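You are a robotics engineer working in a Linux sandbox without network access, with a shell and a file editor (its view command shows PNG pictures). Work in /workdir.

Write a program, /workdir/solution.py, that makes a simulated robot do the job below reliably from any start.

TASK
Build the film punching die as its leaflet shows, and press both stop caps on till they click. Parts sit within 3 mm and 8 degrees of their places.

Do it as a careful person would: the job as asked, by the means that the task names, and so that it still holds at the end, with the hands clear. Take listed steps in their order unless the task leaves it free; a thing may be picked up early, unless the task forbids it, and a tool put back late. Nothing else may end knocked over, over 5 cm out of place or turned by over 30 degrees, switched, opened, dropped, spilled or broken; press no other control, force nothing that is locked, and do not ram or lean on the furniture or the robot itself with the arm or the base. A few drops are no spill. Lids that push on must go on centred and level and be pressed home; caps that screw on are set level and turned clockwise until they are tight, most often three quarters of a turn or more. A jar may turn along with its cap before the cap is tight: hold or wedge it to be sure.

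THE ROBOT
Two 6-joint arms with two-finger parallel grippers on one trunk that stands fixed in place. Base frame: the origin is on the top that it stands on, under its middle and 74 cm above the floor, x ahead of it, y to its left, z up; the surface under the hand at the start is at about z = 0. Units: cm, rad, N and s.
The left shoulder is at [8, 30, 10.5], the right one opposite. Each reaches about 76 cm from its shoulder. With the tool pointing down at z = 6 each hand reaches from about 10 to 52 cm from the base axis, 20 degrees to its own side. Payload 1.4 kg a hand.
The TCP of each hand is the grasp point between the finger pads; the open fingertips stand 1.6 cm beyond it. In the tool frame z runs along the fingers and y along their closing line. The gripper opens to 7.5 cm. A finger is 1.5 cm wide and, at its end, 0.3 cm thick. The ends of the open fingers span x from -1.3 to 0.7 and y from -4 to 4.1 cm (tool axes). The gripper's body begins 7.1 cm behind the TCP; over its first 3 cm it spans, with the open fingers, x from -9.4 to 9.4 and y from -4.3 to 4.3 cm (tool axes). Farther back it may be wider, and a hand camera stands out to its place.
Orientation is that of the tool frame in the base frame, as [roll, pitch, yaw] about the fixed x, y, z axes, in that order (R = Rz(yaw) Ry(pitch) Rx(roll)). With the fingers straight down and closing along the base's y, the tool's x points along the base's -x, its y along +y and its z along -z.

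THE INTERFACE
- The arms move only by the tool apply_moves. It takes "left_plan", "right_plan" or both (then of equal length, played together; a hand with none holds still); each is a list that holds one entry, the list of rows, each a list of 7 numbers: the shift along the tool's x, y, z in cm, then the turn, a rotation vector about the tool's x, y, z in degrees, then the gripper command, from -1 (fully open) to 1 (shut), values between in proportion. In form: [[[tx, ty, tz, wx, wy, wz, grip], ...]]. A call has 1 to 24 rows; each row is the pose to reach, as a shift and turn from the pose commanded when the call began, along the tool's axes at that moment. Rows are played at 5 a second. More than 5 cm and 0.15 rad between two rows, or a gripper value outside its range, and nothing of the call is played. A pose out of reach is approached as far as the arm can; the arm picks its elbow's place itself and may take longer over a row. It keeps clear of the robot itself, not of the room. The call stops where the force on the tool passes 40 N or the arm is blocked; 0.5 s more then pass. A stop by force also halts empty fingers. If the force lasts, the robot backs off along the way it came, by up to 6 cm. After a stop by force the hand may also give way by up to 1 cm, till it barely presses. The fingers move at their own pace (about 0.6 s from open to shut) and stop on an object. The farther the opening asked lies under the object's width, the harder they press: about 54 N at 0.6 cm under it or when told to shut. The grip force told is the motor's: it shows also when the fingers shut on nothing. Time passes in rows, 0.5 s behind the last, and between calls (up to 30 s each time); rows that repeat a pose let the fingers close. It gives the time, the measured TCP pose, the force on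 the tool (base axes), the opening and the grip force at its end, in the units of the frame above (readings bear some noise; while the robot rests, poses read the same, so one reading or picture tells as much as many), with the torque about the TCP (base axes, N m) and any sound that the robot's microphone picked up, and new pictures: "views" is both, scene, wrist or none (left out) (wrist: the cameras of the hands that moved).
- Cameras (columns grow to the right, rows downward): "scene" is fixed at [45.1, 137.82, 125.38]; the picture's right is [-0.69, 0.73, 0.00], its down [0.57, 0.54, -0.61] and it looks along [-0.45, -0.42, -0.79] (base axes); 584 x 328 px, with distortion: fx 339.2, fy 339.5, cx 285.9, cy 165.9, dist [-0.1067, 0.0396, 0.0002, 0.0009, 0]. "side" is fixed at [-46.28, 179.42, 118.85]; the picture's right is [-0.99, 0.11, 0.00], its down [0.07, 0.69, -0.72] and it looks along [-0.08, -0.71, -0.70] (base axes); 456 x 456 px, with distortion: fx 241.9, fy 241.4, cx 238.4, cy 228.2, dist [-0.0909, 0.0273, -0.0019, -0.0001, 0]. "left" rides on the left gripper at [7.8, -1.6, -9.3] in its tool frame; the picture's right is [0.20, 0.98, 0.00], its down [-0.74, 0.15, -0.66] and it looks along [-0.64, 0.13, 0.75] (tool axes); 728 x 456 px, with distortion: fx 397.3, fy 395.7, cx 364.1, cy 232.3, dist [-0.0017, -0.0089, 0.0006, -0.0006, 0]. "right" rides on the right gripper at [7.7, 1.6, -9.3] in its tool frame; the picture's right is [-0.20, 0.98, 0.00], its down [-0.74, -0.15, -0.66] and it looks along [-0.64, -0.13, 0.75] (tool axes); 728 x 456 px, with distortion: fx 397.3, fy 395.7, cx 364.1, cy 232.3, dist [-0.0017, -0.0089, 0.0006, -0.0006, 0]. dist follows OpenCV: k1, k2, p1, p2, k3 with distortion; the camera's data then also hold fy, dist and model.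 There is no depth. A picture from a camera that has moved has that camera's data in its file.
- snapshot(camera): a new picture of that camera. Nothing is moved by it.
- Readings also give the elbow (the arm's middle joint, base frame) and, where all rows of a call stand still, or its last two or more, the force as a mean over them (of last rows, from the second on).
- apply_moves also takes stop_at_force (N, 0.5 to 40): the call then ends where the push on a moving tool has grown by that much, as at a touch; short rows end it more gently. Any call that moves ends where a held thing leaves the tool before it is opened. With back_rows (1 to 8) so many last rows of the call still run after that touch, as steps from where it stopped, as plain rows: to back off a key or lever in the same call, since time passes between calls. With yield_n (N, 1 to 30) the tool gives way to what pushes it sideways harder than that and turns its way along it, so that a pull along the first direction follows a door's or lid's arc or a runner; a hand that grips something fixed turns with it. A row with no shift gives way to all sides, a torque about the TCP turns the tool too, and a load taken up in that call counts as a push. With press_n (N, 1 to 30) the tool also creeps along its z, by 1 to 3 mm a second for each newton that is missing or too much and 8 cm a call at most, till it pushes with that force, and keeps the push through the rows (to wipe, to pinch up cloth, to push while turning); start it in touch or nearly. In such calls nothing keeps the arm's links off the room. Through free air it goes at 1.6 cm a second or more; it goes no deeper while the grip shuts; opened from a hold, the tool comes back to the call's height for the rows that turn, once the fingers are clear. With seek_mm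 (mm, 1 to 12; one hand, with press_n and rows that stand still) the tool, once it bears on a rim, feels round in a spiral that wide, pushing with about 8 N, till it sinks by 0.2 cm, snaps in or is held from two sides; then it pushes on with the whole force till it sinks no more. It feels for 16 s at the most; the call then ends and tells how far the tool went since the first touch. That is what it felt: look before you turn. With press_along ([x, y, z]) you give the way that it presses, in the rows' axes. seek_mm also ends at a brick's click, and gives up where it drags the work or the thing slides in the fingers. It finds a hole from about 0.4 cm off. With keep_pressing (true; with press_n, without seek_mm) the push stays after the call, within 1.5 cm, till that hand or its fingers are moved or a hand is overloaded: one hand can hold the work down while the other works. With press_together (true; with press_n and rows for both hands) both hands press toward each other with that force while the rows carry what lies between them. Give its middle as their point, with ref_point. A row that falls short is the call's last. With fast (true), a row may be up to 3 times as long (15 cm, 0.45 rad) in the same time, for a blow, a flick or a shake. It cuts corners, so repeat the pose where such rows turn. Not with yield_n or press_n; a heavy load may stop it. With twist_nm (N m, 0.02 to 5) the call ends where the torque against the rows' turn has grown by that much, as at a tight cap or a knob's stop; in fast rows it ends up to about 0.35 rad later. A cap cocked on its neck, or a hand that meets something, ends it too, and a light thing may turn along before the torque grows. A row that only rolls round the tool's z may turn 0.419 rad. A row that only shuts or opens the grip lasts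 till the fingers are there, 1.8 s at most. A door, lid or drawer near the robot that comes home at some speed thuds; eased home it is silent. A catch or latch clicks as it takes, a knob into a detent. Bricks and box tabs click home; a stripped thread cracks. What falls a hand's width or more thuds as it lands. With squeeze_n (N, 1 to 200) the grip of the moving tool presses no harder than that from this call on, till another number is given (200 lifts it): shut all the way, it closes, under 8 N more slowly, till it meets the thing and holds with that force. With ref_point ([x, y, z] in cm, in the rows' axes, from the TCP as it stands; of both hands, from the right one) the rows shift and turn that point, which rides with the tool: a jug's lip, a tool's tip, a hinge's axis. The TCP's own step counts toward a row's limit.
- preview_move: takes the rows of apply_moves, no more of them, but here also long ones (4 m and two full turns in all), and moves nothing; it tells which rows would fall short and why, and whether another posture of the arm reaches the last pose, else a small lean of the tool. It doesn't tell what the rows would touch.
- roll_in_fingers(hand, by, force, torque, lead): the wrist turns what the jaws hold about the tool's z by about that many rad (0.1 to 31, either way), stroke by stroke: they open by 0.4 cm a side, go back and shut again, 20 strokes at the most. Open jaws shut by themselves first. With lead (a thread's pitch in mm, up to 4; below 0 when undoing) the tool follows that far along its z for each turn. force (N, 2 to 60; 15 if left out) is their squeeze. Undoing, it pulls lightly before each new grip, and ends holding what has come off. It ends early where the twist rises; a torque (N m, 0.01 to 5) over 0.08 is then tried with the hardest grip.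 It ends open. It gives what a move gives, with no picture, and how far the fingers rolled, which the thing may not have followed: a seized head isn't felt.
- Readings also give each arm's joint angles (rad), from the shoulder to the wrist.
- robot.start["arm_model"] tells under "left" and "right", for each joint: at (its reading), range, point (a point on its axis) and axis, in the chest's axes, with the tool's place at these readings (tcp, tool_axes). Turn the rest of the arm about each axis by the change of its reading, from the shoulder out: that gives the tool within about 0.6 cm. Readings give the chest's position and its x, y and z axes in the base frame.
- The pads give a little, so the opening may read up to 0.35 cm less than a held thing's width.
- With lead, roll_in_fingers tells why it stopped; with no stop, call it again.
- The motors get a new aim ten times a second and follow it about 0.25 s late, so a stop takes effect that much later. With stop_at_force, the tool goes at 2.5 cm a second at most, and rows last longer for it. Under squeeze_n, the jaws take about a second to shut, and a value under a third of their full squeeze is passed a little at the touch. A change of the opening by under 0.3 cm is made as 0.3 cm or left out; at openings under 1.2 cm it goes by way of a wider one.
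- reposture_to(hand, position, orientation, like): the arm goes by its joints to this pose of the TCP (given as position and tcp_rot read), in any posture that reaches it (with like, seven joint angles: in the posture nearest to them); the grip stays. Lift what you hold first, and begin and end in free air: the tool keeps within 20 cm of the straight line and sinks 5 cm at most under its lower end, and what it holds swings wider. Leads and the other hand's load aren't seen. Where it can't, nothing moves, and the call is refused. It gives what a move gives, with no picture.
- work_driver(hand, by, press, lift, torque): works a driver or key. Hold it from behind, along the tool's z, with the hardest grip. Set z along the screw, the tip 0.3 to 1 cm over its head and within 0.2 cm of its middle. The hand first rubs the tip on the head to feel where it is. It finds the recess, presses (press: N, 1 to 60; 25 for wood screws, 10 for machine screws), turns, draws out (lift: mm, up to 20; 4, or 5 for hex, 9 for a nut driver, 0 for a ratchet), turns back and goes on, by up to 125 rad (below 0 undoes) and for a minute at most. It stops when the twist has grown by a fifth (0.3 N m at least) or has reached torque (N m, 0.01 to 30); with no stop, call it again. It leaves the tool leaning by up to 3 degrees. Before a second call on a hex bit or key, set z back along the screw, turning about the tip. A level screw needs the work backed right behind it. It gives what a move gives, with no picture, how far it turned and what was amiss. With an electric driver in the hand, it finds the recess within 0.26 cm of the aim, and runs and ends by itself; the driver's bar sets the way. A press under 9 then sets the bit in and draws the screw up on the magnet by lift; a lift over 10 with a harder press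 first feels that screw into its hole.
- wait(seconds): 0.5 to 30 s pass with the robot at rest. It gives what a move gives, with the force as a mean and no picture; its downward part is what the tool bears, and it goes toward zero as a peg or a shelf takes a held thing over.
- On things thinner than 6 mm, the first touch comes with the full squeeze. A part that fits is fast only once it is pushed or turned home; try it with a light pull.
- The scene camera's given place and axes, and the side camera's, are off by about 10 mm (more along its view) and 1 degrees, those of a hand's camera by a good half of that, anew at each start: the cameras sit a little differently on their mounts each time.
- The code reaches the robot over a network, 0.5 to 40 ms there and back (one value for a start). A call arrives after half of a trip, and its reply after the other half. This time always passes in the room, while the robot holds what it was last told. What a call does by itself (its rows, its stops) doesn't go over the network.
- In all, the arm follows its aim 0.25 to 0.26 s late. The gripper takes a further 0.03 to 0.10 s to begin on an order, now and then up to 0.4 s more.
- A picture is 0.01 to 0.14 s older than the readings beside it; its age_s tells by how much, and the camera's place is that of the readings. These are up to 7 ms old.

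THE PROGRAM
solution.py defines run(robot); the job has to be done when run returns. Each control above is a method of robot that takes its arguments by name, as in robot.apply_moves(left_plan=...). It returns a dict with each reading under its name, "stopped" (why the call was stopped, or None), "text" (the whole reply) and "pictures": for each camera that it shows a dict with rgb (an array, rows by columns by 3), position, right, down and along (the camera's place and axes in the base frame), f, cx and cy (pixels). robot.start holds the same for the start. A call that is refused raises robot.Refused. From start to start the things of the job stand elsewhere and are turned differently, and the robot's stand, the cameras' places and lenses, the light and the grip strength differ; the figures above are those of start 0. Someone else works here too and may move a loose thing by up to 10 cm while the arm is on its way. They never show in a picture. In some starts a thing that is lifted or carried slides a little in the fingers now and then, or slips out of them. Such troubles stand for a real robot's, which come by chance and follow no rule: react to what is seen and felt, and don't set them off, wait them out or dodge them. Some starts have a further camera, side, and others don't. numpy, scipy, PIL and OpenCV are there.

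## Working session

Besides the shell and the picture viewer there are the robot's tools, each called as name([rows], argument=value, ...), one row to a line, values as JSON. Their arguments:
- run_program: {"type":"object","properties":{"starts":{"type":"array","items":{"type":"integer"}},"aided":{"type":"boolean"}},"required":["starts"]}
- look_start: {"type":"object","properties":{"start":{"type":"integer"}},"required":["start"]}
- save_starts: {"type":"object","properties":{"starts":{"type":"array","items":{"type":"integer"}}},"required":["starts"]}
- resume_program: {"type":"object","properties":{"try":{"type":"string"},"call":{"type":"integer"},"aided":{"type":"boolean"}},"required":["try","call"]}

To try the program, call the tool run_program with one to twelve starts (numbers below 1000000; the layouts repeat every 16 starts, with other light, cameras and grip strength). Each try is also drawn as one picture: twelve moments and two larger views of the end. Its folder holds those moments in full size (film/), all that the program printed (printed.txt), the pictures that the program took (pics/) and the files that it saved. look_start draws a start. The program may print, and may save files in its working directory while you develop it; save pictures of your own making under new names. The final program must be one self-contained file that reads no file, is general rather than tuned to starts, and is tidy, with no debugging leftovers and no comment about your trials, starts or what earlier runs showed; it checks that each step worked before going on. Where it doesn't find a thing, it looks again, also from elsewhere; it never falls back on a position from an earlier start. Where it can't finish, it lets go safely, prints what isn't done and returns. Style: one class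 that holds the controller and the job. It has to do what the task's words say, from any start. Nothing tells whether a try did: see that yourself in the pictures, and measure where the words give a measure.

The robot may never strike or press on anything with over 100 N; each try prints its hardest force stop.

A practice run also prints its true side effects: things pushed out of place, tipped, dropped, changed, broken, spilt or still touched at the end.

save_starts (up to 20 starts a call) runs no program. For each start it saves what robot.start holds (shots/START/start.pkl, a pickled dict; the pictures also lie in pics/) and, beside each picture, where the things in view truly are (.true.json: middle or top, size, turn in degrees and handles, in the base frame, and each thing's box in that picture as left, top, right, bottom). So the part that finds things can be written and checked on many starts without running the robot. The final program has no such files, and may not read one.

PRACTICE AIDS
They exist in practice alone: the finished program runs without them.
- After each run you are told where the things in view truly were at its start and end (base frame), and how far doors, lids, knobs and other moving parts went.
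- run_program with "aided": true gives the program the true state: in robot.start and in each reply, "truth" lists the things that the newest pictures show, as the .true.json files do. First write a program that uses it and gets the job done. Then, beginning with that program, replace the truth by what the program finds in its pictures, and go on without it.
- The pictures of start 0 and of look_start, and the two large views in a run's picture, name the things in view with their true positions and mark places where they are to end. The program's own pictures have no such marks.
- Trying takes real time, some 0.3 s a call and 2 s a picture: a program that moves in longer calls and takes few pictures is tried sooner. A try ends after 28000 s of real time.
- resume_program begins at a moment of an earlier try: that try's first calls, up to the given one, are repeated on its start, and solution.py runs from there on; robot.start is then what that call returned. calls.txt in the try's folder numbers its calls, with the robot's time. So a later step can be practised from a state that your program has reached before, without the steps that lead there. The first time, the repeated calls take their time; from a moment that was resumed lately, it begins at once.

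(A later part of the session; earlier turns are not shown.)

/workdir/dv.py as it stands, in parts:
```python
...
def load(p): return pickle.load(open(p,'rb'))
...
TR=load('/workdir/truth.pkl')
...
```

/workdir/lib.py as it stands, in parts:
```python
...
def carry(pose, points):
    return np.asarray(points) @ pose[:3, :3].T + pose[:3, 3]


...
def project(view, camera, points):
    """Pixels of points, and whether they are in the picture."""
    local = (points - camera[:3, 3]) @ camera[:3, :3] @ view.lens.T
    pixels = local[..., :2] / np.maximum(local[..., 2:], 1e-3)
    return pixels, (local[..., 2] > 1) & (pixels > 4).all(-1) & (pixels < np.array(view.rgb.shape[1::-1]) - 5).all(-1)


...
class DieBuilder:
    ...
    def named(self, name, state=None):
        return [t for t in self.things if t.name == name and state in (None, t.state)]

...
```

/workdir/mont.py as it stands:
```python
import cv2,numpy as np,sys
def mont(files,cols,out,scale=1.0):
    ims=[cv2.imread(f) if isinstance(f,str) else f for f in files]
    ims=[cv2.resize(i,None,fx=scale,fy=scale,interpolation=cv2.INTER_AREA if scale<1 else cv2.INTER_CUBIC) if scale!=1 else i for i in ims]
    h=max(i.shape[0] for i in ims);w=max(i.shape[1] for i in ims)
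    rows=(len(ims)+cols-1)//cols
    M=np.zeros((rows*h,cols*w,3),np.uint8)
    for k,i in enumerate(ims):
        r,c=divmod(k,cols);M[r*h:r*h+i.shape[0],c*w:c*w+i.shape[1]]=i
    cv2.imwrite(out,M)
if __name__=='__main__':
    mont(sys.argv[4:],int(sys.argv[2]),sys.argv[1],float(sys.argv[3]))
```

```bash
cd /workdir; cat src/f_plan.py src/g_job.py; cat solution.py dbg.py rec.py build.py
```

```text
    def find_parts(self, views):
        """Adds the loose parts that the views show and that are not known yet."""
        places = np.array([view.camera[:2, 3] for view in views])
        grid = new_grid((0, places[:, 1].min() - 30), (60, places[:, 1].max() + 30), 0.15)
        self.things = [t for t in self.things if t.state != "lost"]
        wanted = [name for name in dict.fromkeys(LOOSE) if len(self.named(name)) < LOOSE.count(name)]
        offers = [(merit + 0.3 * (name in MARKS), name, pose) for name in wanted for merit, pose in self.candidates(name, views, grid)]
        for merit, name, pose in sorted(offers, key=lambda offer: -offer[0]):
            taken = any(gap_to(t.kind.shape, t.pose, pose[None, :3, 3] + 0.3 * UP)[0] < 0.4 for t in self.things if t.state != "held")
            if merit > 1.2 + 0.5 * (name in MARKS) and not taken and len(self.named(name)) < LOOSE.count(name):
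                self.add_thing(name, pose)

    def map_clutter(self, views):
        """Heights that the things which are not of this job may have: no higher than the lowest
        point through which bench is seen, and no steeper than a leaflet on its stand."""
        grid = new_grid((-10, -90), (80, 90), 0.5)
        sights = [self.labelled(view) for view in views]

        def bench_through(z):
            seen = sum(from_above(view, camera, (view.labels == 1).astype(np.float32), grid, z) for view, camera in sights)
            return cv2.morphologyEx((seen > 0.8).astype(np.uint8), cv2.MORPH_OPEN, np.ones((2, 2)))

        free = bench_through(0)
        for thing in self.things:
            corners = carry(thing.pose, np.c_[thing.kind.outline + 2.5 * unit(thing.kind.outline), np.zeros(len(thing.kind.outline))])
            cv2.fillConvexPoly(free, np.rint((corners[:, :2] - grid.low) / grid.cell).astype(np.int32), 1)
        free = cv2.morphologyEx(free, cv2.MORPH_CLOSE, np.ones((4, 4)))
        inland = grid.cell * cv2.distanceTransform(1 - free, cv2.DIST_L2, 5)
        grid.heights = np.where(free, -9, np.minimum(1.5 + 2 * inland, 27)).astype(np.float32)
        for z in (9, 7, 5, 3):
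            grid.heights[(bench_through(z) > 0) & (grid.heights > z)] = z
        self.clutter = grid

    # ------------------------------------------------------------ planning

    def over_clutter(self, points):
        cells = np.clip(np.rint((points[..., :2] - self.clutter.low) / self.clutter.cell).astype(int), 0, np.array(self.clutter.size) - 1)
        return points[..., 2] - self.clutter.heights[cells[..., 1], cells[..., 0]]

    def clearance(self, points, without):
        """The least gap between each set of points and the known things."""
        gaps, middle = np.full(points.shape[:-1], 3.0), points.reshape(-1, 3).mean(0)
        for thing in self.things:
            if thing is not without and thing.state not in ("held", "lost") and norm(thing.pose[:2, 3] - middle[:2]) < 28:
                low = points[..., 2] < carry(thing.pose, thing.kind.shape.corners)[:, 2].max() + 0.75
                gaps[low] = np.minimum(gaps[low], gap_to(thing.kind.shape, thing.pose, points[low]))
        return gaps.min(-1)

    def rate(self, arm, thing, pose, rise, slack, spot):
        """For each grasp of a part at a pose, the joint angles and a cost: low where the arm is at ease there and
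        a rise higher, the fingers have room to open by the slack, and the camera sees the spot."""
        grasps = GRASPS[thing.name]
        tools = pose @ grasps.poses
        joints, miss = joints_for(arm, np.array([tools, shift(z=rise) @ tools]))
        margin = np.minimum(joints - arm.low, arm.high - joints).min((0, 2))
        reach = norm(tools[:, :2, 3] - arm.points[0, :2])
        costs = np.where((miss.max(0) < 0.05) & (margin > 0.04), grasps.costs + 0.1 / np.maximum(margin, 0.04) + np.square(reach / 35), np.inf)
        chosen = np.flatnonzero(costs < np.inf)
        if len(chosen):
            hands = {width: hand_points(min(width + 2 * slack, 7.5)) for width in set(grasps.widths)}
            points = np.array([carry(tools[k], hands[grasps.widths[k]]) for k in chosen])
            gap = np.minimum(self.clearance(points, thing), 3 + 25 * (points[..., 2].min(-1) - 0.2))
            costs[chosen] += np.where(gap > 0.12, 0.6 / np.maximum(gap, 0.12), np.inf) + 0.7 * np.maximum(0, 2 - self.over_clutter(points).min(-1))
            tall = [t for t in self.things if t is not thing and t.state in ("fixed", "seated") and norm(t.pose[:2, 3] - spot[:2]) < 16]
            ring = spot + np.c_[circle(0, 0, 0.5, 6), np.full(6, 0.1)]
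            for k in chosen[costs[chosen] < np.inf] if tall else ():
                eye = (tools[k] @ arm.mount)[:3, 3] + UP * rise / 2
                costs[k] += 2 * np.any([hidden(t.kind.shape, t.pose, eye, ring) for t in tall], 0).mean()
        return Bag(arm=arm, tools=tools, joints=joints[0], costs=costs, rise=rise, tried=set())

    def rate_pick(self, arm, thing, pose):
        return self.rate(arm, thing, pose, OVER_PARTS - GRASPS[thing.name].height, 0.7, pose[:3, 3] + UP * 0.7 * thing.kind.top)

    def rate_place(self, arm, thing, pose, rise):
        return self.rate(arm, thing, pose, rise + 0.8, 0.35, pose[:3, 3] + UP * (rise if thing.name not in MARKS else 9))

    @staticmethod
    def way_down(arm, tool, rise):
        """Joint angles from the travel posture down to a tool pose: travel, overhead, a rise over it, there."""
        there = joints_for(arm, tool)[0]
        near = joints_for(arm, shift(z=rise) @ tool, there)[0]
        axis = np.cross(UP, unit(tool[:3, 3] - arm.points[0]))
        place = np.r_[tool[:2, 3], max(15.0, tool[2, 3] + rise + 1.5)]
        joints, miss = joints_for(arm, np.array([frame(frame(-lean * unit(axis))[:3, :3] @ tool[:3, :3], place) for lean in np.arange(0, 0.9, 0.05)]), near)
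        overhead = joints[np.argmin(np.maximum(miss, 0.05) + 30 * np.maximum(0, np.maximum(arm.low - joints, joints - arm.high).max(-1) + 0.03))]
        travel = np.r_[min(overhead[0], 1.05), TRAVEL, np.clip(overhead[5], -1.9, 1.9)]
        return [travel, np.clip(overhead, arm.low + 0.03, arm.high - 0.03), near, there]

    def passable(self, rated, k):
        """Whether the arm gets to a grasp, and a little round it, without meeting itself."""
        if k not in rated.tried:
            arm, tool = rated.arm, rated.tools[k]
            stops = [arm.aim] + self.way_down(arm, tool, rated.rise)
            path = [joints for a, b, count in zip(stops, stops[1:], (7, 7, 3, 2)) for joints in np.linspace(a, b, count + 1)[1:]]
            path += list(joints_for(arm, np.array([shift(x, y, -0.1) @ tool for x, y in circle(0, 0, 0.5, 4)]), stops[-1])[0])
            if "short" in self.robot.preview_move(**{arm.hand + "_plan": self.rows(arm, arm.aim, path)})["text"]:
                rated.costs[k] = np.inf
            rated.tried.add(k)
        return rated.costs[k] < np.inf

    def best_pair(self, thing, pairs, limit=np.inf, checked=True):
        """Of rated picks and places, the cheapest two that one grasp joins."""
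        while pairs:
            totals = np.array([np.where(GRASPS[thing.name].alike, pick.costs[:, None] + place.costs, np.inf) for pick, place in pairs])
            which, i, j = np.unravel_index(totals.argmin(), totals.shape)
            pick, place = pairs[which]
            if not totals.min() < limit:
                break
            if not checked or self.passable(pick, i) and self.passable(place, j):
                return Bag(arm=pick.arm, cost=totals.min(), grasp=i, pick=pick, place=place, regrasp=j)
        return None

    def free_spots(self, thing, count=6):
        """Poses in which a part can be set down on the bench, with room round it."""
        base = self.named("base")[0].pose
        rim = np.array([(x, y, 0.3) for x, y in thing.kind.outline + 1.0 * unit(thing.kind.outline)])
        rim = np.vstack([np.linspace(a, b, 1 + int(norm(b - a)), endpoint=False) for a, b in zip(rim, np.roll(rim, 1, 0))] + [[(0, 0, 0.3)]])
        yaws = np.arange(0, 2 * np.pi / thing.kind.turns, np.pi / 6) if thing.kind.turns else [0.0]
        offers = []
        for x in np.arange(14, 47, 2.0):
            for y in base[1, 3] + np.arange(-36, 31, 2.0):
                poses = np.array([flat(x, y, yaw) for yaw in yaws])
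                points = np.array([carry(pose, rim) for pose in poses])
                gaps = np.where(self.over_clutter(points).min(-1) > 0, self.clearance(points, thing), -1)
                hands = {min(self.arms.values(), key=lambda arm: norm(arm.points[0, :2] - pose[:2, 3])).hand for pose in (base, thing.pose)}
                strain = max(abs(norm(self.arms[hand].points[0, :2] - (x, y)) - 28) for hand in hands)
                if gaps.max() > 0.5:
                    offers.append((strain / 6 - gaps.mean(), poses[gaps > 0.5]))
        spots = []
        for _, poses in sorted(offers, key=lambda offer: offer[0]):
            if len(spots) < count and all(norm(poses[0, :2, 3] - other[0, :2, 3]) > 5 for other in spots):
                spots.append(poses)
        return [pose for poses in spots for pose in poses]

    def plan(self, thing, seat, rise):
        """How to bring a part to its seat, or where no grasp does that well, to a spot on the bench from which one does."""
        arms = list(self.arms.values())
        picks, places = [self.rate_pick(arm, thing, thing.pose) for arm in arms], [self.rate_place(arm, thing, seat, rise) for arm in arms]
        direct = self.best_pair(thing, list(zip(picks, places)))
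        ideal = min(pick.costs.min() for pick in picks) + min(place.costs.min() for place in places)
        if direct and (direct.cost < ideal + REGRASP_COST or thing.set_down):
            direct.spot = None
            return direct
        detours = []
        for spot in self.free_spots(thing):
            onward = self.best_pair(thing, [(self.rate_pick(arm, thing, spot), place) for arm, place in zip(arms, places)], checked=False)
            for pick in picks if onward else ():
                if pick.costs.min() < np.inf:
                    place = self.rate_place(pick.arm, thing, spot, 1.0)
                    place.costs, place.spot = place.costs + onward.cost, spot
                    detours.append((pick, place))
        plan = self.best_pair(thing, detours, direct.cost + REGRASP_COST / 2 if direct else np.inf) or direct
        if plan:
            plan.spot = getattr(plan.place, "spot", None)
        return plan

    # ------------------------------------------------------------ picking

    def tool(self, arm):
        return true_tool(arm, arm.joints)

    def move(self, arm, tool, step=1.0, **options):
        """Moves straight to a tool pose, allowing for how far the arm now rests from its aim."""
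        aim = np.clip(arm.aim + joints_for(arm, tool, arm.joints)[0] - arm.joints, arm.low + 0.005, arm.high - 0.005)
        return self.play(arm, self.line(arm, arm.aim, aim, step) + [aim], **options)

    def settle(self, arm, tool, within=0.08, tries=3, **options):
        """Moves to a tool pose and corrects till the readings agree with it."""
        for _ in range(tries):
            if not self.move(arm, tool, **options):
                return False
            off = twist(inv(self.tool(arm)) @ tool)
            if norm(off[:3]) < within and norm(off[3:]) < within / 8:
                break
        return True

    def lift(self, arm, rise):
        """Takes any pressure off and rises straight up."""
        tool = shift(z=rise) @ self.tool(arm)
        aim = np.clip(joints_for(arm, shift(z=0.4) @ tool, arm.joints)[0], arm.low + 0.005, arm.high - 0.005)
        if self.play(arm, [arm.joints] + self.line(arm, arm.joints, aim, 0.6) + [aim]) and self.tool(arm)[2, 3] < tool[2, 3] - 0.2:
            self.move(arm, tool, 0.6)

    def come_down(self, arm, tool, rise):
        """From the travel posture to a rise over a tool pose."""
        for other in self.arms.values():
            if other is not arm and abs(other.aim[0]) > 0.05:
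                self.play(other, self.swing(other, other.aim, HOME))
        travel, overhead, _, _ = self.way_down(arm, tool, rise)
        return (self.play(arm, self.swing(arm, arm.aim, travel) + self.swing(arm, travel, overhead, 0.7) + [overhead])
                and self.move(arm, shift(z=rise) @ tool))

    def go_up(self, arm, rise):
        """Straight up by a rise, and on to the travel posture."""
        tool = self.tool(arm)
        travel, overhead, _, _ = self.way_down(arm, tool, rise)
        self.lift(arm, rise)
        self.play(arm, self.line(arm, arm.aim, overhead) + self.swing(arm, overhead, travel, 0.7))

    def learn(self, arm):
        """A picture that also improves the calibration."""
        view = self.look(arm)
        self.measure_marks(view, 1.7)
        self.recalibrate()
        self.settle_view(view)
        return view

    def sharpen(self, view, thing, spread):
        """Fits a standing thing, or what it stands in, anew to a picture. False if it is not there."""
        seen = thing.on or thing
        turn = spread / (2 + norm(seen.kind.outline).max()) if seen.kind.turns else 1e-4
        found = self.fit_thing(view, seen.name, seen.pose, (spread, spread, spread / 3, 0.006, 0.006, turn), [seen])
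        if found.share > GOOD_FIT - 0.1:
            for moved in [t for t in self.things if t is seen or t.on is seen]:
                moved.pose = found.move @ moved.pose
        return found.share > GOOD_FIT - 0.1

    def pick(self, thing, plan):
        arm, grasps = plan.arm, GRASPS[thing.name]
        grasp, width = grasps.poses[plan.grasp], grasps.widths[plan.grasp]
        arm.grip = float(np.clip(1 - (width + 1.6) / 3.75, -1, 1))
        if not self.come_down(arm, thing.pose @ grasp, plan.pick.rise) or not self.sharpen(self.learn(arm), thing, 0.6):
            return False
        self.move(arm, shift(z=thing.kind.top - grasps.height + 0.4) @ thing.pose @ grasp)
        if not self.sharpen(self.look(arm), thing, 0.2) or not self.settle(arm, thing.pose @ grasp, 0.1, stop_at_force=20):
            return False
        self.sharpen(self.look(arm), thing, 0.1)
        arm.hold = inv(self.tool(arm)) @ thing.pose
        self.open_to(arm, 0, squeeze_n=grasps.squeeze)
        arm.held, thing.state, thing.on = thing, "held", None
        arm.width = arm.opening
        self.lift(arm, plan.pick.rise)
        self.centre_hold(arm, grasp)
        return True

    def centre_hold(self, arm, grasp):
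        """The pads square a part up and centre it; only its place and pitch between them stay as they were."""
        off = twist(arm.hold @ grasp)
        arm.hold = arm.taken = frame((0, off[4], 0), (off[0], 0, off[2])) @ inv(grasp)

    def see_hold(self, view):
        """Fits the held part to a picture, also where it has slid in the fingers. Gives the share of its edges found."""
        arm = self.arms[view.hand]
        shape = arm.held.kind.shape
        sights = [(view, arm.mount, [(shape, arm.taken)], view.riders[:1])]
        near, far = (fit(sights, shift(z=TIP - 0.6), np.array([spread, 0.04, spread, 0.002, pitch, 0.002])) for spread, pitch in ((0.05, 0.002), (0.3, 0.04)))
        found = far if far.share > near.share + 0.12 else near
        if found.share > 0.55:
            arm.hold = found.move @ arm.taken
            arm.taken = arm.hold if found is far else arm.taken
            view.riders[1] = (shape, arm.hold)
        return found.share

    # ------------------------------------------------------------ placing

    def see_guide(self, view, guide, pose, spread):
        """Where a picture shows the base or a seated plate, starting from a pose."""
        move = pose @ inv(guide.pose)
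        view, camera, movers, blockers = self.sight(view, [(guide.kind.shape, pose)], [guide])
        blockers = blockers[:len(view.riders)] + [(shape, move @ other) for shape, other in blockers[len(view.riders):]]
        found = fit([(view, camera, movers, blockers)], pose, spread * np.array([1, 1, 1, 0.04, 0.04, 0.04]))
        found.pose = found.move @ pose
        return found

    def take_stock(self):
        views = self.survey()
        for rack in self.named("rack"):
            for x, y in RACK_DOWELS:
                self.add_thing("dowel", rack.pose @ shift(x, y)).on = rack
        self.find_parts(views)
        self.map_clutter(views)
        return views
import sys; sys.path.insert(0,'/workdir')
from dbg import *
def place(B,th,plan,seat,rise):
    A=plan.arm;G=GRASPS[th.name];base=B.named('base')[0];guide=B.named('guide plate')[0] if 'punch' in th.name else base
    rel=inv(guide.pose)@base.pose@seat@G.poses[plan.regrasp]@inv(G.poses[plan.grasp])
    B.see_hold(B.look(A));B.go_up(A,.1)
    B.come_down(A,guide.pose@rel@inv(A.hold),rise+1.2)
    B.learn(A);P=guide.pose
    def see(spread,tag=''):
        nonlocal P
        v=B.look(A);B.see_hold(v);f=B.see_guide(v,guide,P,spread);P=f.pose
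        e=twist(inv(P@rel)@v.tool@A.hold);log(tag,' part off',tw(e),'F',A.force,'hold',tw(twist(A.hold@G.poses[plan.grasp])));return e
    see(.3)
    for d in ((.15,0),(0,.15),(-.2,.1),(.1,-.25),(0,0)):
        log('-- offset',d)
        B.move(A,P@rel@shift(*d,rise+.4)@inv(A.hold));e=see(.08,'hover')
        B.move(A,P@rel@shift(*d,rise-.6)@inv(A.hold),.2,stop_at_force=10);e=see(.08,'touch')
        if e[2]>rise-.35:
            t=B.reply.get('time_s');B.play(A,[A.aim]*3,press_n=8,seek_mm=4);A.aim=A.joints;log('time',B.reply['time_s']);e=see(.08,'sought')
        if d!=(0,0): B.lift(A,rise+.5-e[2]);see(.08,'lifted')
    B.play(A,[A.aim]*10,press_n=8);e=see(.08,'pressed')
    A.aim=A.joints
    B.open_to(A,A.width+1.0);th.pose=base.pose@seat;th.state='seated';th.on=base;A.held=None
    B.lift(A,2);B.look(A);B.go_up(A,max(rise-1,1))
def run(robot):
    B=begin(robot,'/workdir/runs/016_start2/ck_3.pkl');A=B.arms['left'];base=B.named('base')[0];rack=B.named('rack')[0]
    for op in (1.,-.3):
        A.grip=op
        T=rack.pose@flat(-1,0,0,RACK_TOP)@DOWN@shift(z=-TIP);B.come_down(A,T,2);P=B.see_guide(B.look(A),rack,rack.pose,.3).pose
        for z in (.8,-.2,-.4):
            B.move(A,shift(z=z)@P@inv(rack.pose)@T);v=B.look(A);P=B.see_guide(v,rack,P,.1).pose;log('tip',carry(inv(P)@v.tool,[0,0,TIP])-(0,0,RACK_TOP),A.force)
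        B.go_up(A,3)
    for k,(name,seat,rise) in list(enumerate(STEPS))[4:7]:
        th=B.named(name,'loose')[0];th.set_down=True;p=B.plan(th,B.named('base')[0].pose@seat,rise)
        log('STEP',name,p.arm.hand,p.cost)
        if not B.pick(th,p): log('pick failed');B.go_up(p.arm,2);continue
        log('width',p.arm.opening)
        place(B,th,p,seat,rise);checkpoint(B,k)
    A.grip=-1.;V=[]
    for yaw,y in ((0,-2),(0,2),(-.8,0),(.8,0),(-1.57,0),(1.57,0)):
        T=base.pose@flat(0,y,yaw,9.5)@shift(-1.5)@DOWN@shift(z=-TIP)
        B.come_down(A,T,.1) if not V else B.move(A,T,2);V.append(B.look(A))
    B.go_up(A,1);pickle.dump(V,open('around.pkl','wb'));checkpoint(B,'end')
"""dev hooks: logging, overlays, checkpoints"""
import sys,os,pickle,time; sys.path.insert(0,'/workdir')
from lib import *
import lib
from rec import *
np.set_printoptions(precision=2,suppress=True,linewidth=200)
LOG=[None];ROB=[None];T0=time.time()
def log(*a):
    if LOG[0] is None: LOG[0]=open('log.txt','w')
    print('[%d]'%ROB[0].n,*a,file=LOG[0],flush=True)
def draw(view,cam,movers,blockers=[],scale=2,gamma=.8,im=None,col=(0,255,0)):
    if im is None:
        im=cv2.resize(np.ascontiguousarray(view.rgb[...,::-1]).clip(0,255).astype('u1'),None,fx=scale,fy=scale,interpolation=cv2.INTER_CUBIC)
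        im=(255*(im/255.)**gamma).astype('u1')
    for sh,M in movers:
        P=carry(M,edge_samples(sh,carry(inv(M),cam[:3,3]))[0]);P=P[in_sight(view,cam,P,list(movers)+list(blockers))]
        for p in project(view,cam,P)[0]: cv2.circle(im,tuple(np.round(((p+.5)*scale-.5)*16).astype(int)),12,col,-1,cv2.LINE_AA,4)
    return im
def tw(x): return '(%.2f %.2f %.2f|%.1f %.1f %.1f)'%(*x[:3],*(x[3:]/DEG))
SHOW=[False];OV={}
_fit=lib.fit
def fit(sights,origin,spread,seed=0):
    f=_fit(sights,origin,spread,seed)
    if SHOW[0] and len(sights)==1:
        v,cam,mv,bl=sights[0];name=[k for k,K in KINDS.items() if K.shape is mv[0][0]]
        log('   fit',*name,tw(f.x),'%.2f/%d'%(f.share,f.count))
        n=ROB[0].n;im=OV.get(n);OV.clear();OV[n]=draw(v,cam,[(s,f.move@M) for s,M in mv],bl,im=im,col=(0,255,0) if im is None else (0,0,255))
        os.makedirs('ov',exist_ok=True);cv2.imwrite('ov/%04d.jpg'%n,OV[n],[1,92])
    return f
lib.fit=fit
def quiet(name):
    g=getattr(DieBuilder,name)
    def w(s,*a,**k):
        o=SHOW[0];SHOW[0]=False
        try: return g(s,*a,**k)
        finally: SHOW[0]=o
    setattr(DieBuilder,name,w)
for n in('survey','find_parts','measure_marks','candidates'): quiet(n)
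_read=DieBuilder.read
SKIP=('left_','right_','chest','time_s','left joints','right joints','stops so far')
def read(s,r):
    _read(s,r)
    for l in r.get('text','').split('\n'):
        if l and not l.startswith(SKIP) and ROB[0] is not None: log('   >>',l)
DieBuilder.read=read
def checkpoint(B,name):
    r=B.robot;B.robot=None;rep=B.reply;B.reply=None;pickle.dump((ROB[0].n,B),open(f'ck_{name}.pkl','wb'));B.robot=r;B.reply=rep;log('CHECKPOINT',name)
def begin(robot,ck=None):
    robot=ROB[0]=Recorder(robot);SHOW[0]=True
    if ck is None: return DieBuilder(robot)
    robot.n,B=pickle.load(open(ck,'rb'));B.robot=robot
    for t in B.things: t.kind=KINDS[t.name]
    return B
"""recorder and replayer of robot calls"""
import pickle,time,numpy as np
class Recorder:
    def __init__(s,robot,path='calls.pkl'):
        s._r=robot;s.start=robot.start;s.Refused=robot.Refused;s.f=open(path,'wb');pickle.dump(robot.start,s.f);s.n=0
    def __getattr__(s,name):
        def call(**k):
            try: r=getattr(s._r,name)(**k)
            except s.Refused as e: r=e
            s.n+=1;pickle.dump((name,k,r if isinstance(r,dict) else str(r)),s.f);s.f.flush()
            if not isinstance(r,dict): raise r
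            return r
        return call
class End(BaseException): pass
def calls(d):
    f=open(d+'/calls.pkl','rb');yield pickle.load(f)
    while True:
        try: yield pickle.load(f)
        except EOFError: return
class Replay:
    class Refused(Exception): pass
    def __init__(s,d,strict=False): s.it=calls(d);s.start=next(s.it);s.n=0;s.strict=strict
    def __getattr__(s,name):
        def call(**k):
            while True:
                c=next(s.it,None);s.n+=1
                if c is None: raise End('end of record')
                if c[0]==name: break
                if c[0]=='preview_move': continue
                raise End(f'call {s.n}: {name} asked, {c[0]} recorded')
            if isinstance(c[2],str): raise s.Refused(c[2])
            return c[2]
        return call
import glob,sys
src=''.join(open(f).read() for f in sorted(glob.glob('/workdir/src/*.py')))
open('/workdir/lib.py','w').write(src)
```

```bash
cd /workdir; cat dv.py crop.py show.py; ls runs; ls runs/018_start2 runs/008_start0; sed -n 1,400p runs/018_start2/log.txt | grep -v '^\[[0-9]*\]    fit' | head -150
```

```text
"""offline helpers"""
import sys,os,pickle,glob,time
sys.path.insert(0,'/workdir'); exec(open('/workdir/build.py').read())
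from lib import *
import lib
from mont import mont
np.set_printoptions(precision=2,suppress=True,linewidth=200)
def load(p): return pickle.load(open(p,'rb'))
OFF=[0,-30,-10,-30,-40,0,-20,-40,-40,-40,-10,-30,-10,-30,-40,-30]
TR=load('/workdir/truth.pkl')
def tool(r,h): return frame(Rotation.from_euler('xyz',r[h+'_tcp_rot']).as_matrix(),r[h+'_position'])
def mkview(r,h):
    v=new_view(r['pictures'][h]);vars(v).update(hand=h,tool=tool(r,h),joints=np.array(r[h+'_joint angles'])[JOINTS],opening=r[h+'_gripper_width'],tag=r.get('tag'));return v
def views(D,tag=None): return [mkview(r,h) for r in D['log'] if tag is None or r.get('tag')==tag for h in r.get('pictures',{}) if h in HANDS]
def draw(view,cam,movers,blockers=[],scale=2,gamma=.8,im=None,col=(0,255,0)):
    if im is None:
        im=cv2.resize(np.ascontiguousarray(view.rgb[...,::-1]).clip(0,255).astype('u1'),None,fx=scale,fy=scale,interpolation=cv2.INTER_CUBIC)
        im=(255*(im/255.)**gamma).astype('u1')
    for sh,M in movers:
        P=carry(M,edge_samples(sh,carry(inv(M),cam[:3,3]))[0]);P=P[in_sight(view,cam,P,list(movers)+list(blockers))]
        for p in project(view,cam,P)[0]: cv2.circle(im,tuple(np.round(((p+.5)*scale-.5)*16).astype(int)),12,col,-1,cv2.LINE_AA,4)
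    return im
def allpts(cam,movers):
    P=[];W=[]
    for sh,M in movers:
        p,w=edge_samples(sh,carry(inv(M),cam[:3,3]));P.append(carry(M,p));W.append(w@M[:3,:3].T)
    return np.vstack(P),np.vstack(W)
def tune(sets,g,free,widths=(3,2,2,1.2,1.2,.8,.8,.8),gprior=.3):
    """sets: Bag(sights=fn(g)->[(view,cam,movers,blockers)], origin, spread, x)"""
    g0=dict(g)
    for width in widths:
        n=len(free);H=np.eye(n)/gprior**2;b=np.array([g0[k]-g[k] for k in free])/gprior**2;keep=[];res=[]
        for S in sets:
            move=S.origin@untwist(S.x)@inv(S.origin);Js=[];Gs=[];ms=[];ws=[]
            base=S.sights(g);pert=[]
            for k in free:
                for d in(1e-3,-1e-3):
                    p=S.sights({**g,k:g[k]+d})
                    if all(sum(len(s.points)+sum(len(r[3]) for r in s.rods) for s,_ in a[2])==sum(len(s.points)+sum(len(r[3]) for r in s.rods) for s,_ in c[2]) for a,c in zip(p,base)): break
                else: p=base
                pert.append((p,d))
            for i,(v,cam,mv,bl) in enumerate(base):
                mv=[(s,move@M) for s,M in mv];J,place,st=edge_profiles(v,cam,mv,bl,move@S.origin,int(3*width)+2)
                if not len(J): continue
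                P,W=allpts(cam,mv);seen=in_sight(v,cam,P,bl+mv);uv=project(v,cam,P[seen])[0];t=unit(project(v,cam,P[seen]+.01*W[seen])[0]-uv);nn=np.c_[-t[:,1],t[:,0]]
                Gs.append(np.array([((project(v,cam,allpts(cam,[(s,move@M) for s,M in p[i][2]])[0][seen])[0]-uv)*nn).sum(1)/d for p,d in pert]).reshape(n,len(uv)).T)
                pick=np.arange(len(place)),(st*np.exp(-.5*(place/(1.5*width))**2)).argmax(1)
                Js.append(J);ms.append(place[pick]);ws.append(st[pick]/(1+(place[pick]/width)**2)**2/.25)
            if not Js: continue
            J=np.vstack(Js);G=np.vstack(Gs);m=np.concatenate(ms);w=np.concatenate(ws);Pr=np.diag(1/np.square(S.spread))
            A=np.linalg.inv(J.T@(J*w[:,None])+Pr);B=J.T@(G*w[:,None]);c=J.T@(w*m)-Pr@S.x
            H+=G.T@(G*w[:,None])-B.T@A@B;b+=G.T@(w*m)-B.T@A@c;keep.append((S,A,B,c));res.append(np.abs(m));S.share=np.mean(np.exp(-.5*(m/.7)**2)*(w>0))
        d=np.linalg.solve(H,b) if n else np.zeros(0)
        for k,x in zip(free,d): g[k]=float(g[k]+x)
        for S,A,B,c in keep: S.x=S.x+A@(c-B@d)
    print('median miss',np.median(np.concatenate(res)),{k:(round(g[k],3),round(float(s),3)) for k,s in zip(free,np.sqrt(np.diag(np.linalg.inv(H))))})
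    return g
import sys,cv2,glob
from mont import mont
# crop.py run cols x0 y0 x1 y1 scale n...
d=glob.glob('/workdir/runs/'+sys.argv[1]+'*')[0];cols=int(sys.argv[2]);x0,y0,x1,y1=[2*int(v) for v in sys.argv[3:7]];sc=float(sys.argv[7]);ims=[]
for n in sys.argv[8:]:
    im=cv2.imread(f'{d}/ov/{int(n):04d}.jpg')
    if im is None:
        g=glob.glob(f"{d}/pics/{int(n):03d}_*.png")
        if not g: continue
        im=cv2.resize(cv2.imread(g[0]),None,fx=2,fy=2,interpolation=2)
    im=im[y0:y1,x0:x1].copy();cv2.putText(im,n,(5,35),0,1.1,(0,255,255),2);ims.append(im)
mont(ims,cols,'/workdir/v/a.png',sc)
from dv import *
from rec import calls
d=glob.glob('runs/'+sys.argv[1]+'*')[0];first=int(sys.argv[2]);it=calls(d);next(it);want=[tuple(map(int,a.split('-'))) for a in sys.argv[3:]];h=os.environ.get('H','left')
for n,(name,k,r) in enumerate(it,first+1):
    if any(w[0]<=n<=w[-1] for w in want) and name=='apply_moves':
        plan=[v for kk,v in k.items() if 'plan' in kk][0][0]
        print(n,len(plan),np.array(plan[-1]),{a:b for a,b in k.items() if 'plan' not in a and a!='views'},r[h+'_position'],r[h+'_ft_force'],r[h+'_gripper_width'],r[h+'_finger_force'],r['stopped'] or '')
002_start0
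003_start9
004_start9
005_start0
005_start1
005_start2
005_start3
005_start4
005_start5
005_start6
005_start7
006_start10
006_start11
006_start12
006_start13
006_start14
006_start15
006_start8
006_start9
007_start0
008_start0
009_start3
009_start5
009_start9
010_start0
011_start0
011_start1
011_start2
011_start3
011_start4
011_start5
011_start6
011_start7
012_start0
013_start0
014_start0
014_start7
015_start2
016_start2
017_start2
018_start2
runs/008_start0:
calls.txt
film
film.png
log.pkl
pics
printed.txt
solution.py

runs/018_start2:
around.pkl
calls.pkl
calls.txt
ck_4.pkl
ck_5.pkl
ck_6.pkl
ck_end.pkl
film
film.png
log.txt
ov
pics
printed.txt
solution.py
[193] tip [-1.   -0.08  0.84] [-1.   0.1  1.3]
[195] tip [-1.04 -0.04  0.4 ] [ 1.7 -0.9  5.9]
[197] tip [-1.04 -0.04  0.39] [ 2.8 -0.9 11.8]
[204] tip [-1.07 -0.01  0.71] [-0.3 -0.5  1.4]
[206] tip [-1.06 -0.07  0.41] [ 0.5 -1.1  5.7]
[208] tip [-1.06 -0.07  0.41] [ 0.4 -1.7 11.9]
[212] STEP pilot punch left 2.2668962681754277
[221] width 1.17
[228]   part off (0.05 -0.01 3.01|0.1 -0.7 -0.5) F [-0.1 -1.6  1.7] hold (-0.01 0.09 -0.09|0.0 -0.3 -0.0)
[228] -- offset (0.15, 0)
[230] hover  part off (0.26 0.02 1.93|-0.0 -0.2 -0.2) F [-1.5 -0.3  0.6] hold (-0.02 0.08 -0.08|0.1 -0.3 -0.0)
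[232] touch  part off (0.13 -0.07 1.14|-0.1 -0.2 0.3) F [ 0.2 -0.9  3.9] hold (-0.01 0.09 -0.09|0.0 -0.3 -0.0)
[234] lifted  part off (0.02 -0.12 1.96|-0.3 0.1 0.3) F [-1.1 -0.3 -1.5] hold (-0.02 0.08 -0.08|0.1 -0.3 -0.0)
[234] -- offset (0, 0.15)
[236] hover  part off (0.10 -0.04 2.02|-0.2 -0.1 0.1) F [-0.5 -1.3 -1.1] hold (-0.02 0.09 -0.08|0.0 -0.3 -0.0)
[238] touch  part off (0.13 0.20 1.18|0.0 -0.6 -0.0) F [-0.1 -1.2  0.8] hold (-0.03 0.07 -0.07|0.1 -0.3 -0.0)
[239]    >> the left tool went since the first touch: [0.0, -0.04, -0.01]
[239] time 319.2
[240] sought  part off (0.16 0.40 1.18|3.9 -0.9 -1.2) F [-2.6 -1.  10.5] hold (-0.01 0.08 -0.10|0.0 -0.3 -0.0)
[243] lifted  part off (0.05 -0.15 1.43|2.0 -0.5 -0.5) F [-0.3  0.5 -1.2] hold (-0.01 0.09 -0.09|0.0 -0.3 -0.0)
[243] -- offset (-0.2, 0.1)
[245] hover  part off (-0.10 -0.08 1.90|-0.1 -0.4 -0.5) F [-1.8 -1.1 -1.3] hold (-0.01 0.09 -0.09|0.0 -0.3 -0.0)
[247] touch  part off (-0.15 -0.02 1.18|-0.2 -0.0 -0.0) F [ 0.7 -0.1  2. ] hold (-0.01 0.09 -0.09|0.0 -0.3 -0.0)
[248]    >> the left tool went since the first touch: [0.0, -0.04, -0.01]
[248] time 342.4
[249] sought  part off (-0.08 0.09 1.16|2.3 -0.9 -0.7) F [-1.2 -0.6 10.4] hold (-0.02 0.08 -0.09|0.1 -0.3 -0.0)
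[252] lifted  part off (-0.32 -0.23 1.53|1.1 0.1 0.1) F [-1.4 -0.3 -1.4] hold (-0.01 0.09 -0.09|0.0 -0.3 -0.0)
[252] -- offset (0.1, -0.25)
[254] hover  part off (0.11 -0.39 1.93|0.3 -0.1 -0.4) F [-1.7 -0.4 -0.9] hold (-0.03 0.08 -0.07|0.1 -0.3 -0.0)
[256] touch  part off (0.13 -0.24 1.19|-0.1 -0.0 0.0) F [ 0.  -0.3  1.2] hold (-0.02 0.09 -0.09|0.0 -0.3 -0.0)
[257]    >> the left tool went since the first touch: [0.0, -0.06, -0.38]
[257] time 366.2
[258] sought  part off (0.25 -0.11 -0.08|1.4 -1.1 0.1) F [-0.2 -0.9  9.7] hold (-0.02 0.10 -0.10|0.0 -0.3 -0.0)
[261] lifted  part off (-0.06 -0.35 1.80|0.3 -0.2 0.1) F [ 0.8 -0.9 -0.3] hold (-0.02 0.09 -0.09|0.0 -0.3 -0.0)
[261] -- offset (0, 0)
[263] hover  part off (0.08 -0.17 2.10|-0.1 -0.6 0.1) F [-0.5 -1.  -1.2] hold (-0.01 0.09 -0.10|0.0 -0.3 -0.0)
[265] touch  part off (0.15 -0.06 1.14|-0.1 -0.3 -0.0) F [ 0.3 -0.9  1.4] hold (-0.01 0.10 -0.10|0.0 -0.3 -0.0)
[267] pressed  part off (0.22 -0.09 -0.09|-0.2 -0.5 -0.0) F [ 1.2 -1.1  9. ] hold (-0.01 0.07 -0.10|0.0 -0.3 -0.0)
[274] CHECKPOINT 4
[282] STEP square punch left 4.25796559438119
[294] width 1.38
[303]   part off (-0.06 0.28 3.30|0.1 -1.0 0.0) F [ 0.2 -1.7  0.7] hold (0.53 0.12 -0.71|0.0 -0.7 -0.0)
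[303] -- offset (0.15, 0)
[305] hover  part off (-0.01 -0.00 1.85|-0.2 -0.1 0.3) F [0.4 0.7 0.6] hold (0.53 0.12 -0.70|0.0 -0.7 0.0)
[307] touch  part off (0.21 0.10 1.16|0.4 0.2 -0.1) F [-0.1  0.6  1.8] hold (0.55 0.12 -0.73|0.0 -0.7 -0.0)
[308]    >> the left tool went since the first touch: [0.03, -0.02, 0.02]
[308] time 438.0
[309] sought  part off (-0.07 0.13 0.79|2.5 4.5 -1.1) F [ 2.  -1.5 11.6] hold (0.56 0.11 -0.73|0.1 -0.7 -0.0)
[312] lifted  part off (0.30 0.06 1.54|1.9 2.7 -0.7) F [ 1.2 -0.1 -1.9] hold (0.55 0.11 -0.71|0.0 -0.7 -0.0)
[312] -- offset (0, 0.15)
[314] hover  part off (0.37 -0.30 1.64|-0.8 -0.6 -0.1) F [-0.3 -1.1 -0.7] hold (0.53 0.12 -0.69|0.1 -0.7 0.0)
[316] touch  part off (0.27 0.10 1.10|-0.1 -0.9 -0.1) F [-0.3 -0.1  0.4] hold (0.54 0.12 -0.69|0.1 -0.7 -0.0)
[319] lifted  part off (0.63 -0.32 1.30|-1.7 -3.0 0.3) F [ 0.4  0.8 -1.5] hold (0.52 0.12 -0.67|0.1 -0.7 -0.0)
[319] -- offset (-0.2, 0.1)
[321] hover  part off (0.05 0.04 1.89|-0.2 -1.0 0.4) F [-3.2  0.6 -1. ] hold (0.54 0.12 -0.70|0.0 -0.7 -0.0)
[323] touch  part off (-0.07 0.13 1.17|0.1 -0.3 0.2) F [0.4 0.1 0.3] hold (0.54 0.12 -0.69|0.0 -0.8 -0.0)
[324]    >> the left tool went since the first touch: [-0.08, -0.11, -0.39]
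[324] time 467.1
[325] sought  part off (-0.07 0.11 0.77|1.9 3.5 -0.9) F [ 3.1 -1.3  9.6] hold (0.56 0.12 -0.71|0.0 -0.7 0.0)
[328] lifted  part off (0.26 0.02 1.66|1.3 2.1 -0.5) F [ 0.8  0.7 -1.7] hold (0.55 0.11 -0.70|0.0 -0.7 -0.0)
[328] -- offset (0.1, -0.25)
[330] hover  part off (0.64 -0.40 1.68|-0.1 -1.0 -0.4) F [-0.9 -0.6 -1.4] hold (0.53 0.12 -0.68|0.1 -0.8 0.0)
[332] touch  part off (0.47 -0.35 1.56|-0.2 -1.0 -0.4) F [-2.5 -2.5  5.6] hold (0.53 0.12 -0.68|0.0 -0.7 0.0)
[333]    >> the left tool went since the first touch: [0.34, 0.59, -0.52]
[333]    >> stopped in row 3 (left hand): it sank and bears again, or is held from two sides; the commanded pose is now the measured one
[333] time 479.2
[334] sought  part off (-0.02 0.05 1.03|1.3 -0.9 0.6) F [ 1.3 -1.8  0.3] hold (0.53 0.12 -0.67|0.1 -0.8 -0.0)
[336] lifted  part off (-0.11 -0.13 2.17|0.9 -0.6 0.6) F [ 0.1 -0.3 -1.5] hold (0.53 0.12 -0.68|0.0 -0.7 0.0)
[336] -- offset (0, 0)
[338] hover  part off (-0.09 -0.05 2.09|0.5 -0.4 0.4) F [-0.7  1.6 -0.2] hold (0.53 0.12 -0.67|0.0 -0.7 -0.0)
[340] touch  part off (0.02 0.10 0.98|0.0 -0.1 0.1) F [ 0.6  1.  -0.1] hold (0.56 0.12 -0.71|0.1 -0.6 -0.0)
[342] pressed  part off (0.01 0.12 0.65|0.1 -0.2 -0.2) F [-0.3 -5.6  9.3] hold (0.55 0.12 -0.70|0.1 -0.7 -0.0)
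[349] CHECKPOINT 5
[351] STEP window punch left 2.3301104614004426
[362] width 2.55
[371]   part off (0.06 0.24 2.75|-0.2 -0.3 0.1) F [ 1.5  0.2 -0.3] hold (0.47 0.05 -0.20|-0.0 -3.7 -0.1)
[371] -- offset (0.15, 0)
[373] hover  part off (0.09 0.01 1.83|-0.3 -0.3 0.2) F [ 0.2  0.9 -0.9] hold (0.45 0.05 -0.17|-0.1 -3.8 -0.1)
[375] touch  part off (0.14 0.00 0.99|0.5 0.3 0.1) F [-0.7  1.1 -0.5] hold (0.45 0.06 -0.18|-0.0 -3.8 -0.1)
[378] lifted  part off (0.01 -0.18 2.05|-0.1 0.6 -0.2) F [ 0.4  0.  -2.2] hold (0.46 0.07 -0.20|-0.1 -3.7 -0.0)
[378] -- offset (0, 0.15)
[380] hover  part off (0.03 -0.00 1.97|0.1 -0.1 -0.3) F [-1.2 -0.4 -1.2] hold (0.46 0.06 -0.19|-0.1 -3.7 -0.1)
[382] touch  part off (0.13 0.33 1.37|0.2 -0.2 0.1) F [-0.9 -0.4  0.7] hold (0.45 0.05 -0.19|-0.0 -3.8 -0.2)
[383]    >> the left tool went since the first touch: [0.04, -0.01, -0.09]
[383] time 555.5
[384] sought  part off (0.04 0.53 1.34|3.0 1.2 0.1) F [-0.4 -2.6  9.1] hold (0.45 0.05 -0.19|-0.1 -3.8 -0.1)
[387] lifted  part off (0.22 -0.20 1.41|1.0 0.6 0.2) F [-0.5  0.2 -1.9] hold (0.46 0.05 -0.20|-0.1 -3.7 -0.1)
[387] -- offset (-0.2, 0.1)
[389] hover  part off (0.10 -0.06 1.87|0.1 -0.6 0.2) F [-1.9 -1.  -2.2] hold (0.45 0.06 -0.19|-0.1 -3.7 -0.1)
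[391] touch  part off (-0.06 0.06 1.37|-0.3 -0.6 -0.1) F [-1.5 -0.9  1.3] hold (0.44 0.05 -0.17|-0.1 -3.7 -0.1)
[392]    >> the left tool went since the first touch: [0.03, 0.01, -0.05]
[392] time 578.7
[393] sought  part off (-0.23 0.44 1.37|3.2 3.2 0.9) F [3.3 0.7 8.6] hold (0.46 0.04 -0.20|-0.1 -3.8 -0.2)
[396] lifted  part off (0.28 -0.15 1.36|1.1 1.6 0.5) F [ 0.   0.  -0.3] hold (0.45 0.05 -0.18|-0.1 -3.7 -0.1)
[396] -- offset (0.1, -0.25)
[398] hover  part off (0.37 -0.51 1.54|-0.6 -0.6 0.5) F [ 0.4 -1.8 -3.1] hold (0.43 0.13 -0.15|0.0 -3.8 -0.1)
[400] touch  part off (0.26 -0.31 1.38|0.1 -0.5 0.0) F [ 0.  -1.4  0.8] hold (0.46 0.05 -0.20|-0.1 -3.7 -0.1)
[401]    >> the left tool went since the first touch: [0.05, 0.04, 0.01]
[401] time 601.4
[402] sought  part off (0.18 -0.13 1.42|2.8 4.1 0.5) F [1.4 1.  9.3] hold (0.45 0.04 -0.19|-0.1 -3.8 -0.1)
[405] lifted  part off (0.67 -0.47 1.39|1.6 2.5 0.3) F [ 0.2  1.7 -1.6] hold (0.46 0.05 -0.20|-0.1 -3.7 -0.1)
[405] -- offset (0, 0)
[407] hover  part off (0.65 -0.35 1.51|-0.5 -1.3 0.4) F [-1.4 -0.5 -2.2] hold (0.45 0.13 -0.19|-0.0 -3.7 -0.2)
[409] touch  part off (0.27 -0.17 1.36|-0.2 -0.5 0.0) F [ 0.1 -1.8  1.1] hold (0.46 0.06 -0.20|-0.1 -3.7 -0.1)
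[410]    >> the left tool went since the first touch: [0.19, 0.12, -1.23]
[410]    >> stopped in row 3 (left hand): it sank and bears again, or is held from two sides; the commanded pose is now the measured one
[410] time 613.0
[411] sought  part off (0.20 0.01 0.15|0.4 0.0 -0.0) F [-0.1 -0.9  0.7] hold (0.46 0.04 -0.24|-0.0 -3.9 -0.1)
[413] pressed  part off (0.22 0.01 0.13|0.6 0.1 0.1) F [ 0.2 -2.2 10.2] hold (0.47 0.04 -0.25|-0.0 -3.9 -0.1)
[420] CHECKPOINT 6
[438] CHECKPOINT end
```

```bash
cd /workdir; cat > t.py <<'E'
from dv import *
for t in TR[2] if isinstance(TR[2],list) else TR[2]['things']: print(t)
E
python3 t.py | cut -c1-260; cat runs/018_start2/printed.txt | tail -30
```

```text
{'name': 'black die plate', 'centre': [36.4, 55.6, 0.5], 'size': [12.0, 5.6, 1.0], 'yaw': 81.0, 'tilt': 0, 'foot_top_z': [0.0, 1.0]}
{'name': 'brass guide plate', 'centre': [15.8, 46.7, 0.4], 'size': [12.0, 5.6, 0.8], 'yaw': 17.0, 'tilt': 0, 'foot_top_z': [0.0, 0.8]}
{'name': 'red top plate', 'centre': [38.5, 33.1, 0.6], 'size': [18.4, 4.8, 1.2], 'yaw': -88.0, 'tilt': 0, 'foot_top_z': [0.0, 1.2]}
{'name': 'window punch', 'centre': [38.3, 19.4, 1.7], 'size': [3.0, 2.6, 3.3], 'yaw': -102.0, 'tilt': 0, 'foot_top_z': [0.0, 3.3]}
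{'name': 'square punch', 'centre': [14.9, 28.3, 1.7], 'size': [1.5, 1.5, 3.3], 'yaw': -124.0, 'tilt': 0, 'foot_top_z': [0.0, 3.3]}
{'name': 'yellow die spring', 'centre': [43.6, 2.2, 1.9], 'size': [2.1, 2.1, 3.8], 'yaw': -87.0, 'tilt': 0, 'foot_top_z': [0.0, 3.8]}
{'name': 'yellow die spring', 'centre': [48.3, 23.4, 1.9], 'size': [2.1, 2.1, 3.8], 'yaw': -82.0, 'tilt': 0, 'foot_top_z': [0.0, 3.8]}
{'name': 'black stop cap', 'centre': [16.6, 10.4, 0.9], 'size': [2.0, 2.0, 1.8], 'yaw': 55.0, 'tilt': 0, 'foot_top_z': [0.0, 1.8]}
{'name': 'black stop cap', 'centre': [42.9, 20.6, 0.9], 'size': [2.0, 2.0, 1.8], 'yaw': -64.0, 'tilt': 0, 'foot_top_z': [0.0, 1.8]}
{'name': 'black front bezel', 'centre': [28.0, -29.0, 3.8], 'size': [13.2, 6.0, 0.8], 'yaw': -90.0, 'tilt': 0, 'foot_top_z': [3.4, 4.2]}
{'name': 'silver thumb nut', 'centre': [28.0, -23.4, 4.9], 'size': [2.4, 2.4, 1.5], 'yaw': -90.0, 'tilt': 0, 'foot_top_z': [4.2, 5.7]}
{'name': 'display leaflet', 'centre': [58.9, -29.0, 13.3], 'size': [42.0, 19.3, 26.5], 'yaw': -90.0, 'tilt': 0, 'foot_top_z': [0.0, 26.5]}
{'name': 'punching die leaflet', 'centre': [62.2, 37.5, 13.3], 'size': [42.0, 19.3, 26.5], 'yaw': -90.0, 'tilt': 0, 'foot_top_z': [0.0, 26.5]}
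{'name': 'scrap tray', 'centre': [31.5, -49.0, 1.1], 'size': [12.0, 19.0, 2.2], 'yaw': -90.0, 'tilt': 0, 'foot_top_z': [0.0, 2.2]}
{'name': 'cracked screen', 'centre': [25.5, -9.5, 1.6], 'size': [12.8, 5.2, 0.8], 'yaw': -87.0, 'tilt': 0, 'foot_top_z': [1.2, 2.0]}
{'name': 'yellow plug', 'centre': [21.7, 73.5, 0.6], 'size': [1.5, 1.2, 5.0], 'yaw': 180.0, 'tilt': 90, 'foot_top_z': [0.0, 1.2]}
{'name': 'blue plug', 'centre': [29.9, 74.3, 0.6], 'size': [2.0, 1.1, 4.6], 'yaw': -180.0, 'tilt': 90, 'foot_top_z': [0.0, 1.1]}
{'name': 'green plug', 'centre': [17.6, 74.8, 0.6], 'size': [1.1, 1.1, 5.1], 'yaw': 180.0, 'tilt': 90, 'foot_top_z': [0.0, 1.1]}
{'name': 'steel dowel', 'centre': [23.9, 12.4, 2.0], 'size': [0.8, 0.8, 4.0], 'yaw': -90.0, 'tilt': 0, 'foot_top_z': [0.0, 4.0]}
{'name': 'steel dowel', 'centre': [23.9, 7.6, 2.0], 'size': [0.8, 0.8, 4.0], 'yaw': -90.0, 'tilt': 0, 'foot_top_z': [0.0, 4.0]}
{'name': 'pilot punch', 'centre': [9.4, 1.3, 1.7], 'size': [1.3, 1.3, 3.3], 'yaw': -96.0, 'tilt': 0, 'foot_top_z': [0.0, 3.3]}
{'name': 'silver thumb nut', 'centre': [28.0, -34.6, 4.9], 'size': [2.4, 2.4, 1.5], 'yaw': -90.0, 'tilt': 0, 'foot_top_z': [4.2, 5.7]}
{'name': 'clear cover window', 'centre': [28.0, -29.0, 3.2], 'size': [13.0, 5.6, 0.4], 'yaw': -90.0, 'tilt': 0, 'foot_top_z': [3.0, 3.4]}
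{'name': 'new screen', 'centre': [28.0, -29.0, 2.6], 'size': [12.8, 5.2, 0.8], 'yaw': -90.0, 'tilt': 0, 'foot_top_z': [2.2, 3.0]}
{'name': 'panel back case', 'centre': [28.0, -29.0, 2.9], 'size': [13.2, 6.0, 4.5], 'yaw': -90.0, 'tilt': 0, 'foot_top_z': [0.6, 5.1]}
```

```bash
cd /workdir; cat > t2.py <<'E'
from dv import *
V=load('runs/018_start2/around.pkl');n,B=load('runs/018_start2/ck_end.pkl')
base=B.named('base')[0].pose;ims=[]
for v in V:
    c=project(v,v.camera,carry(base,[[0,0.5,4.5]]))[0][0].astype(int)
    im=v.rgb[max(0,c[1]-80):c[1]+80,max(0,c[0]-130):c[0]+130,::-1].clip(0,255).astype('u1')
    im=cv2.resize(im,(780,480),interpolation=cv2.INTER_CUBIC);ims.append(im)
mont(ims,2,'v/a.png',1)
E
python3 t2.py
```

```text
(no output)
```

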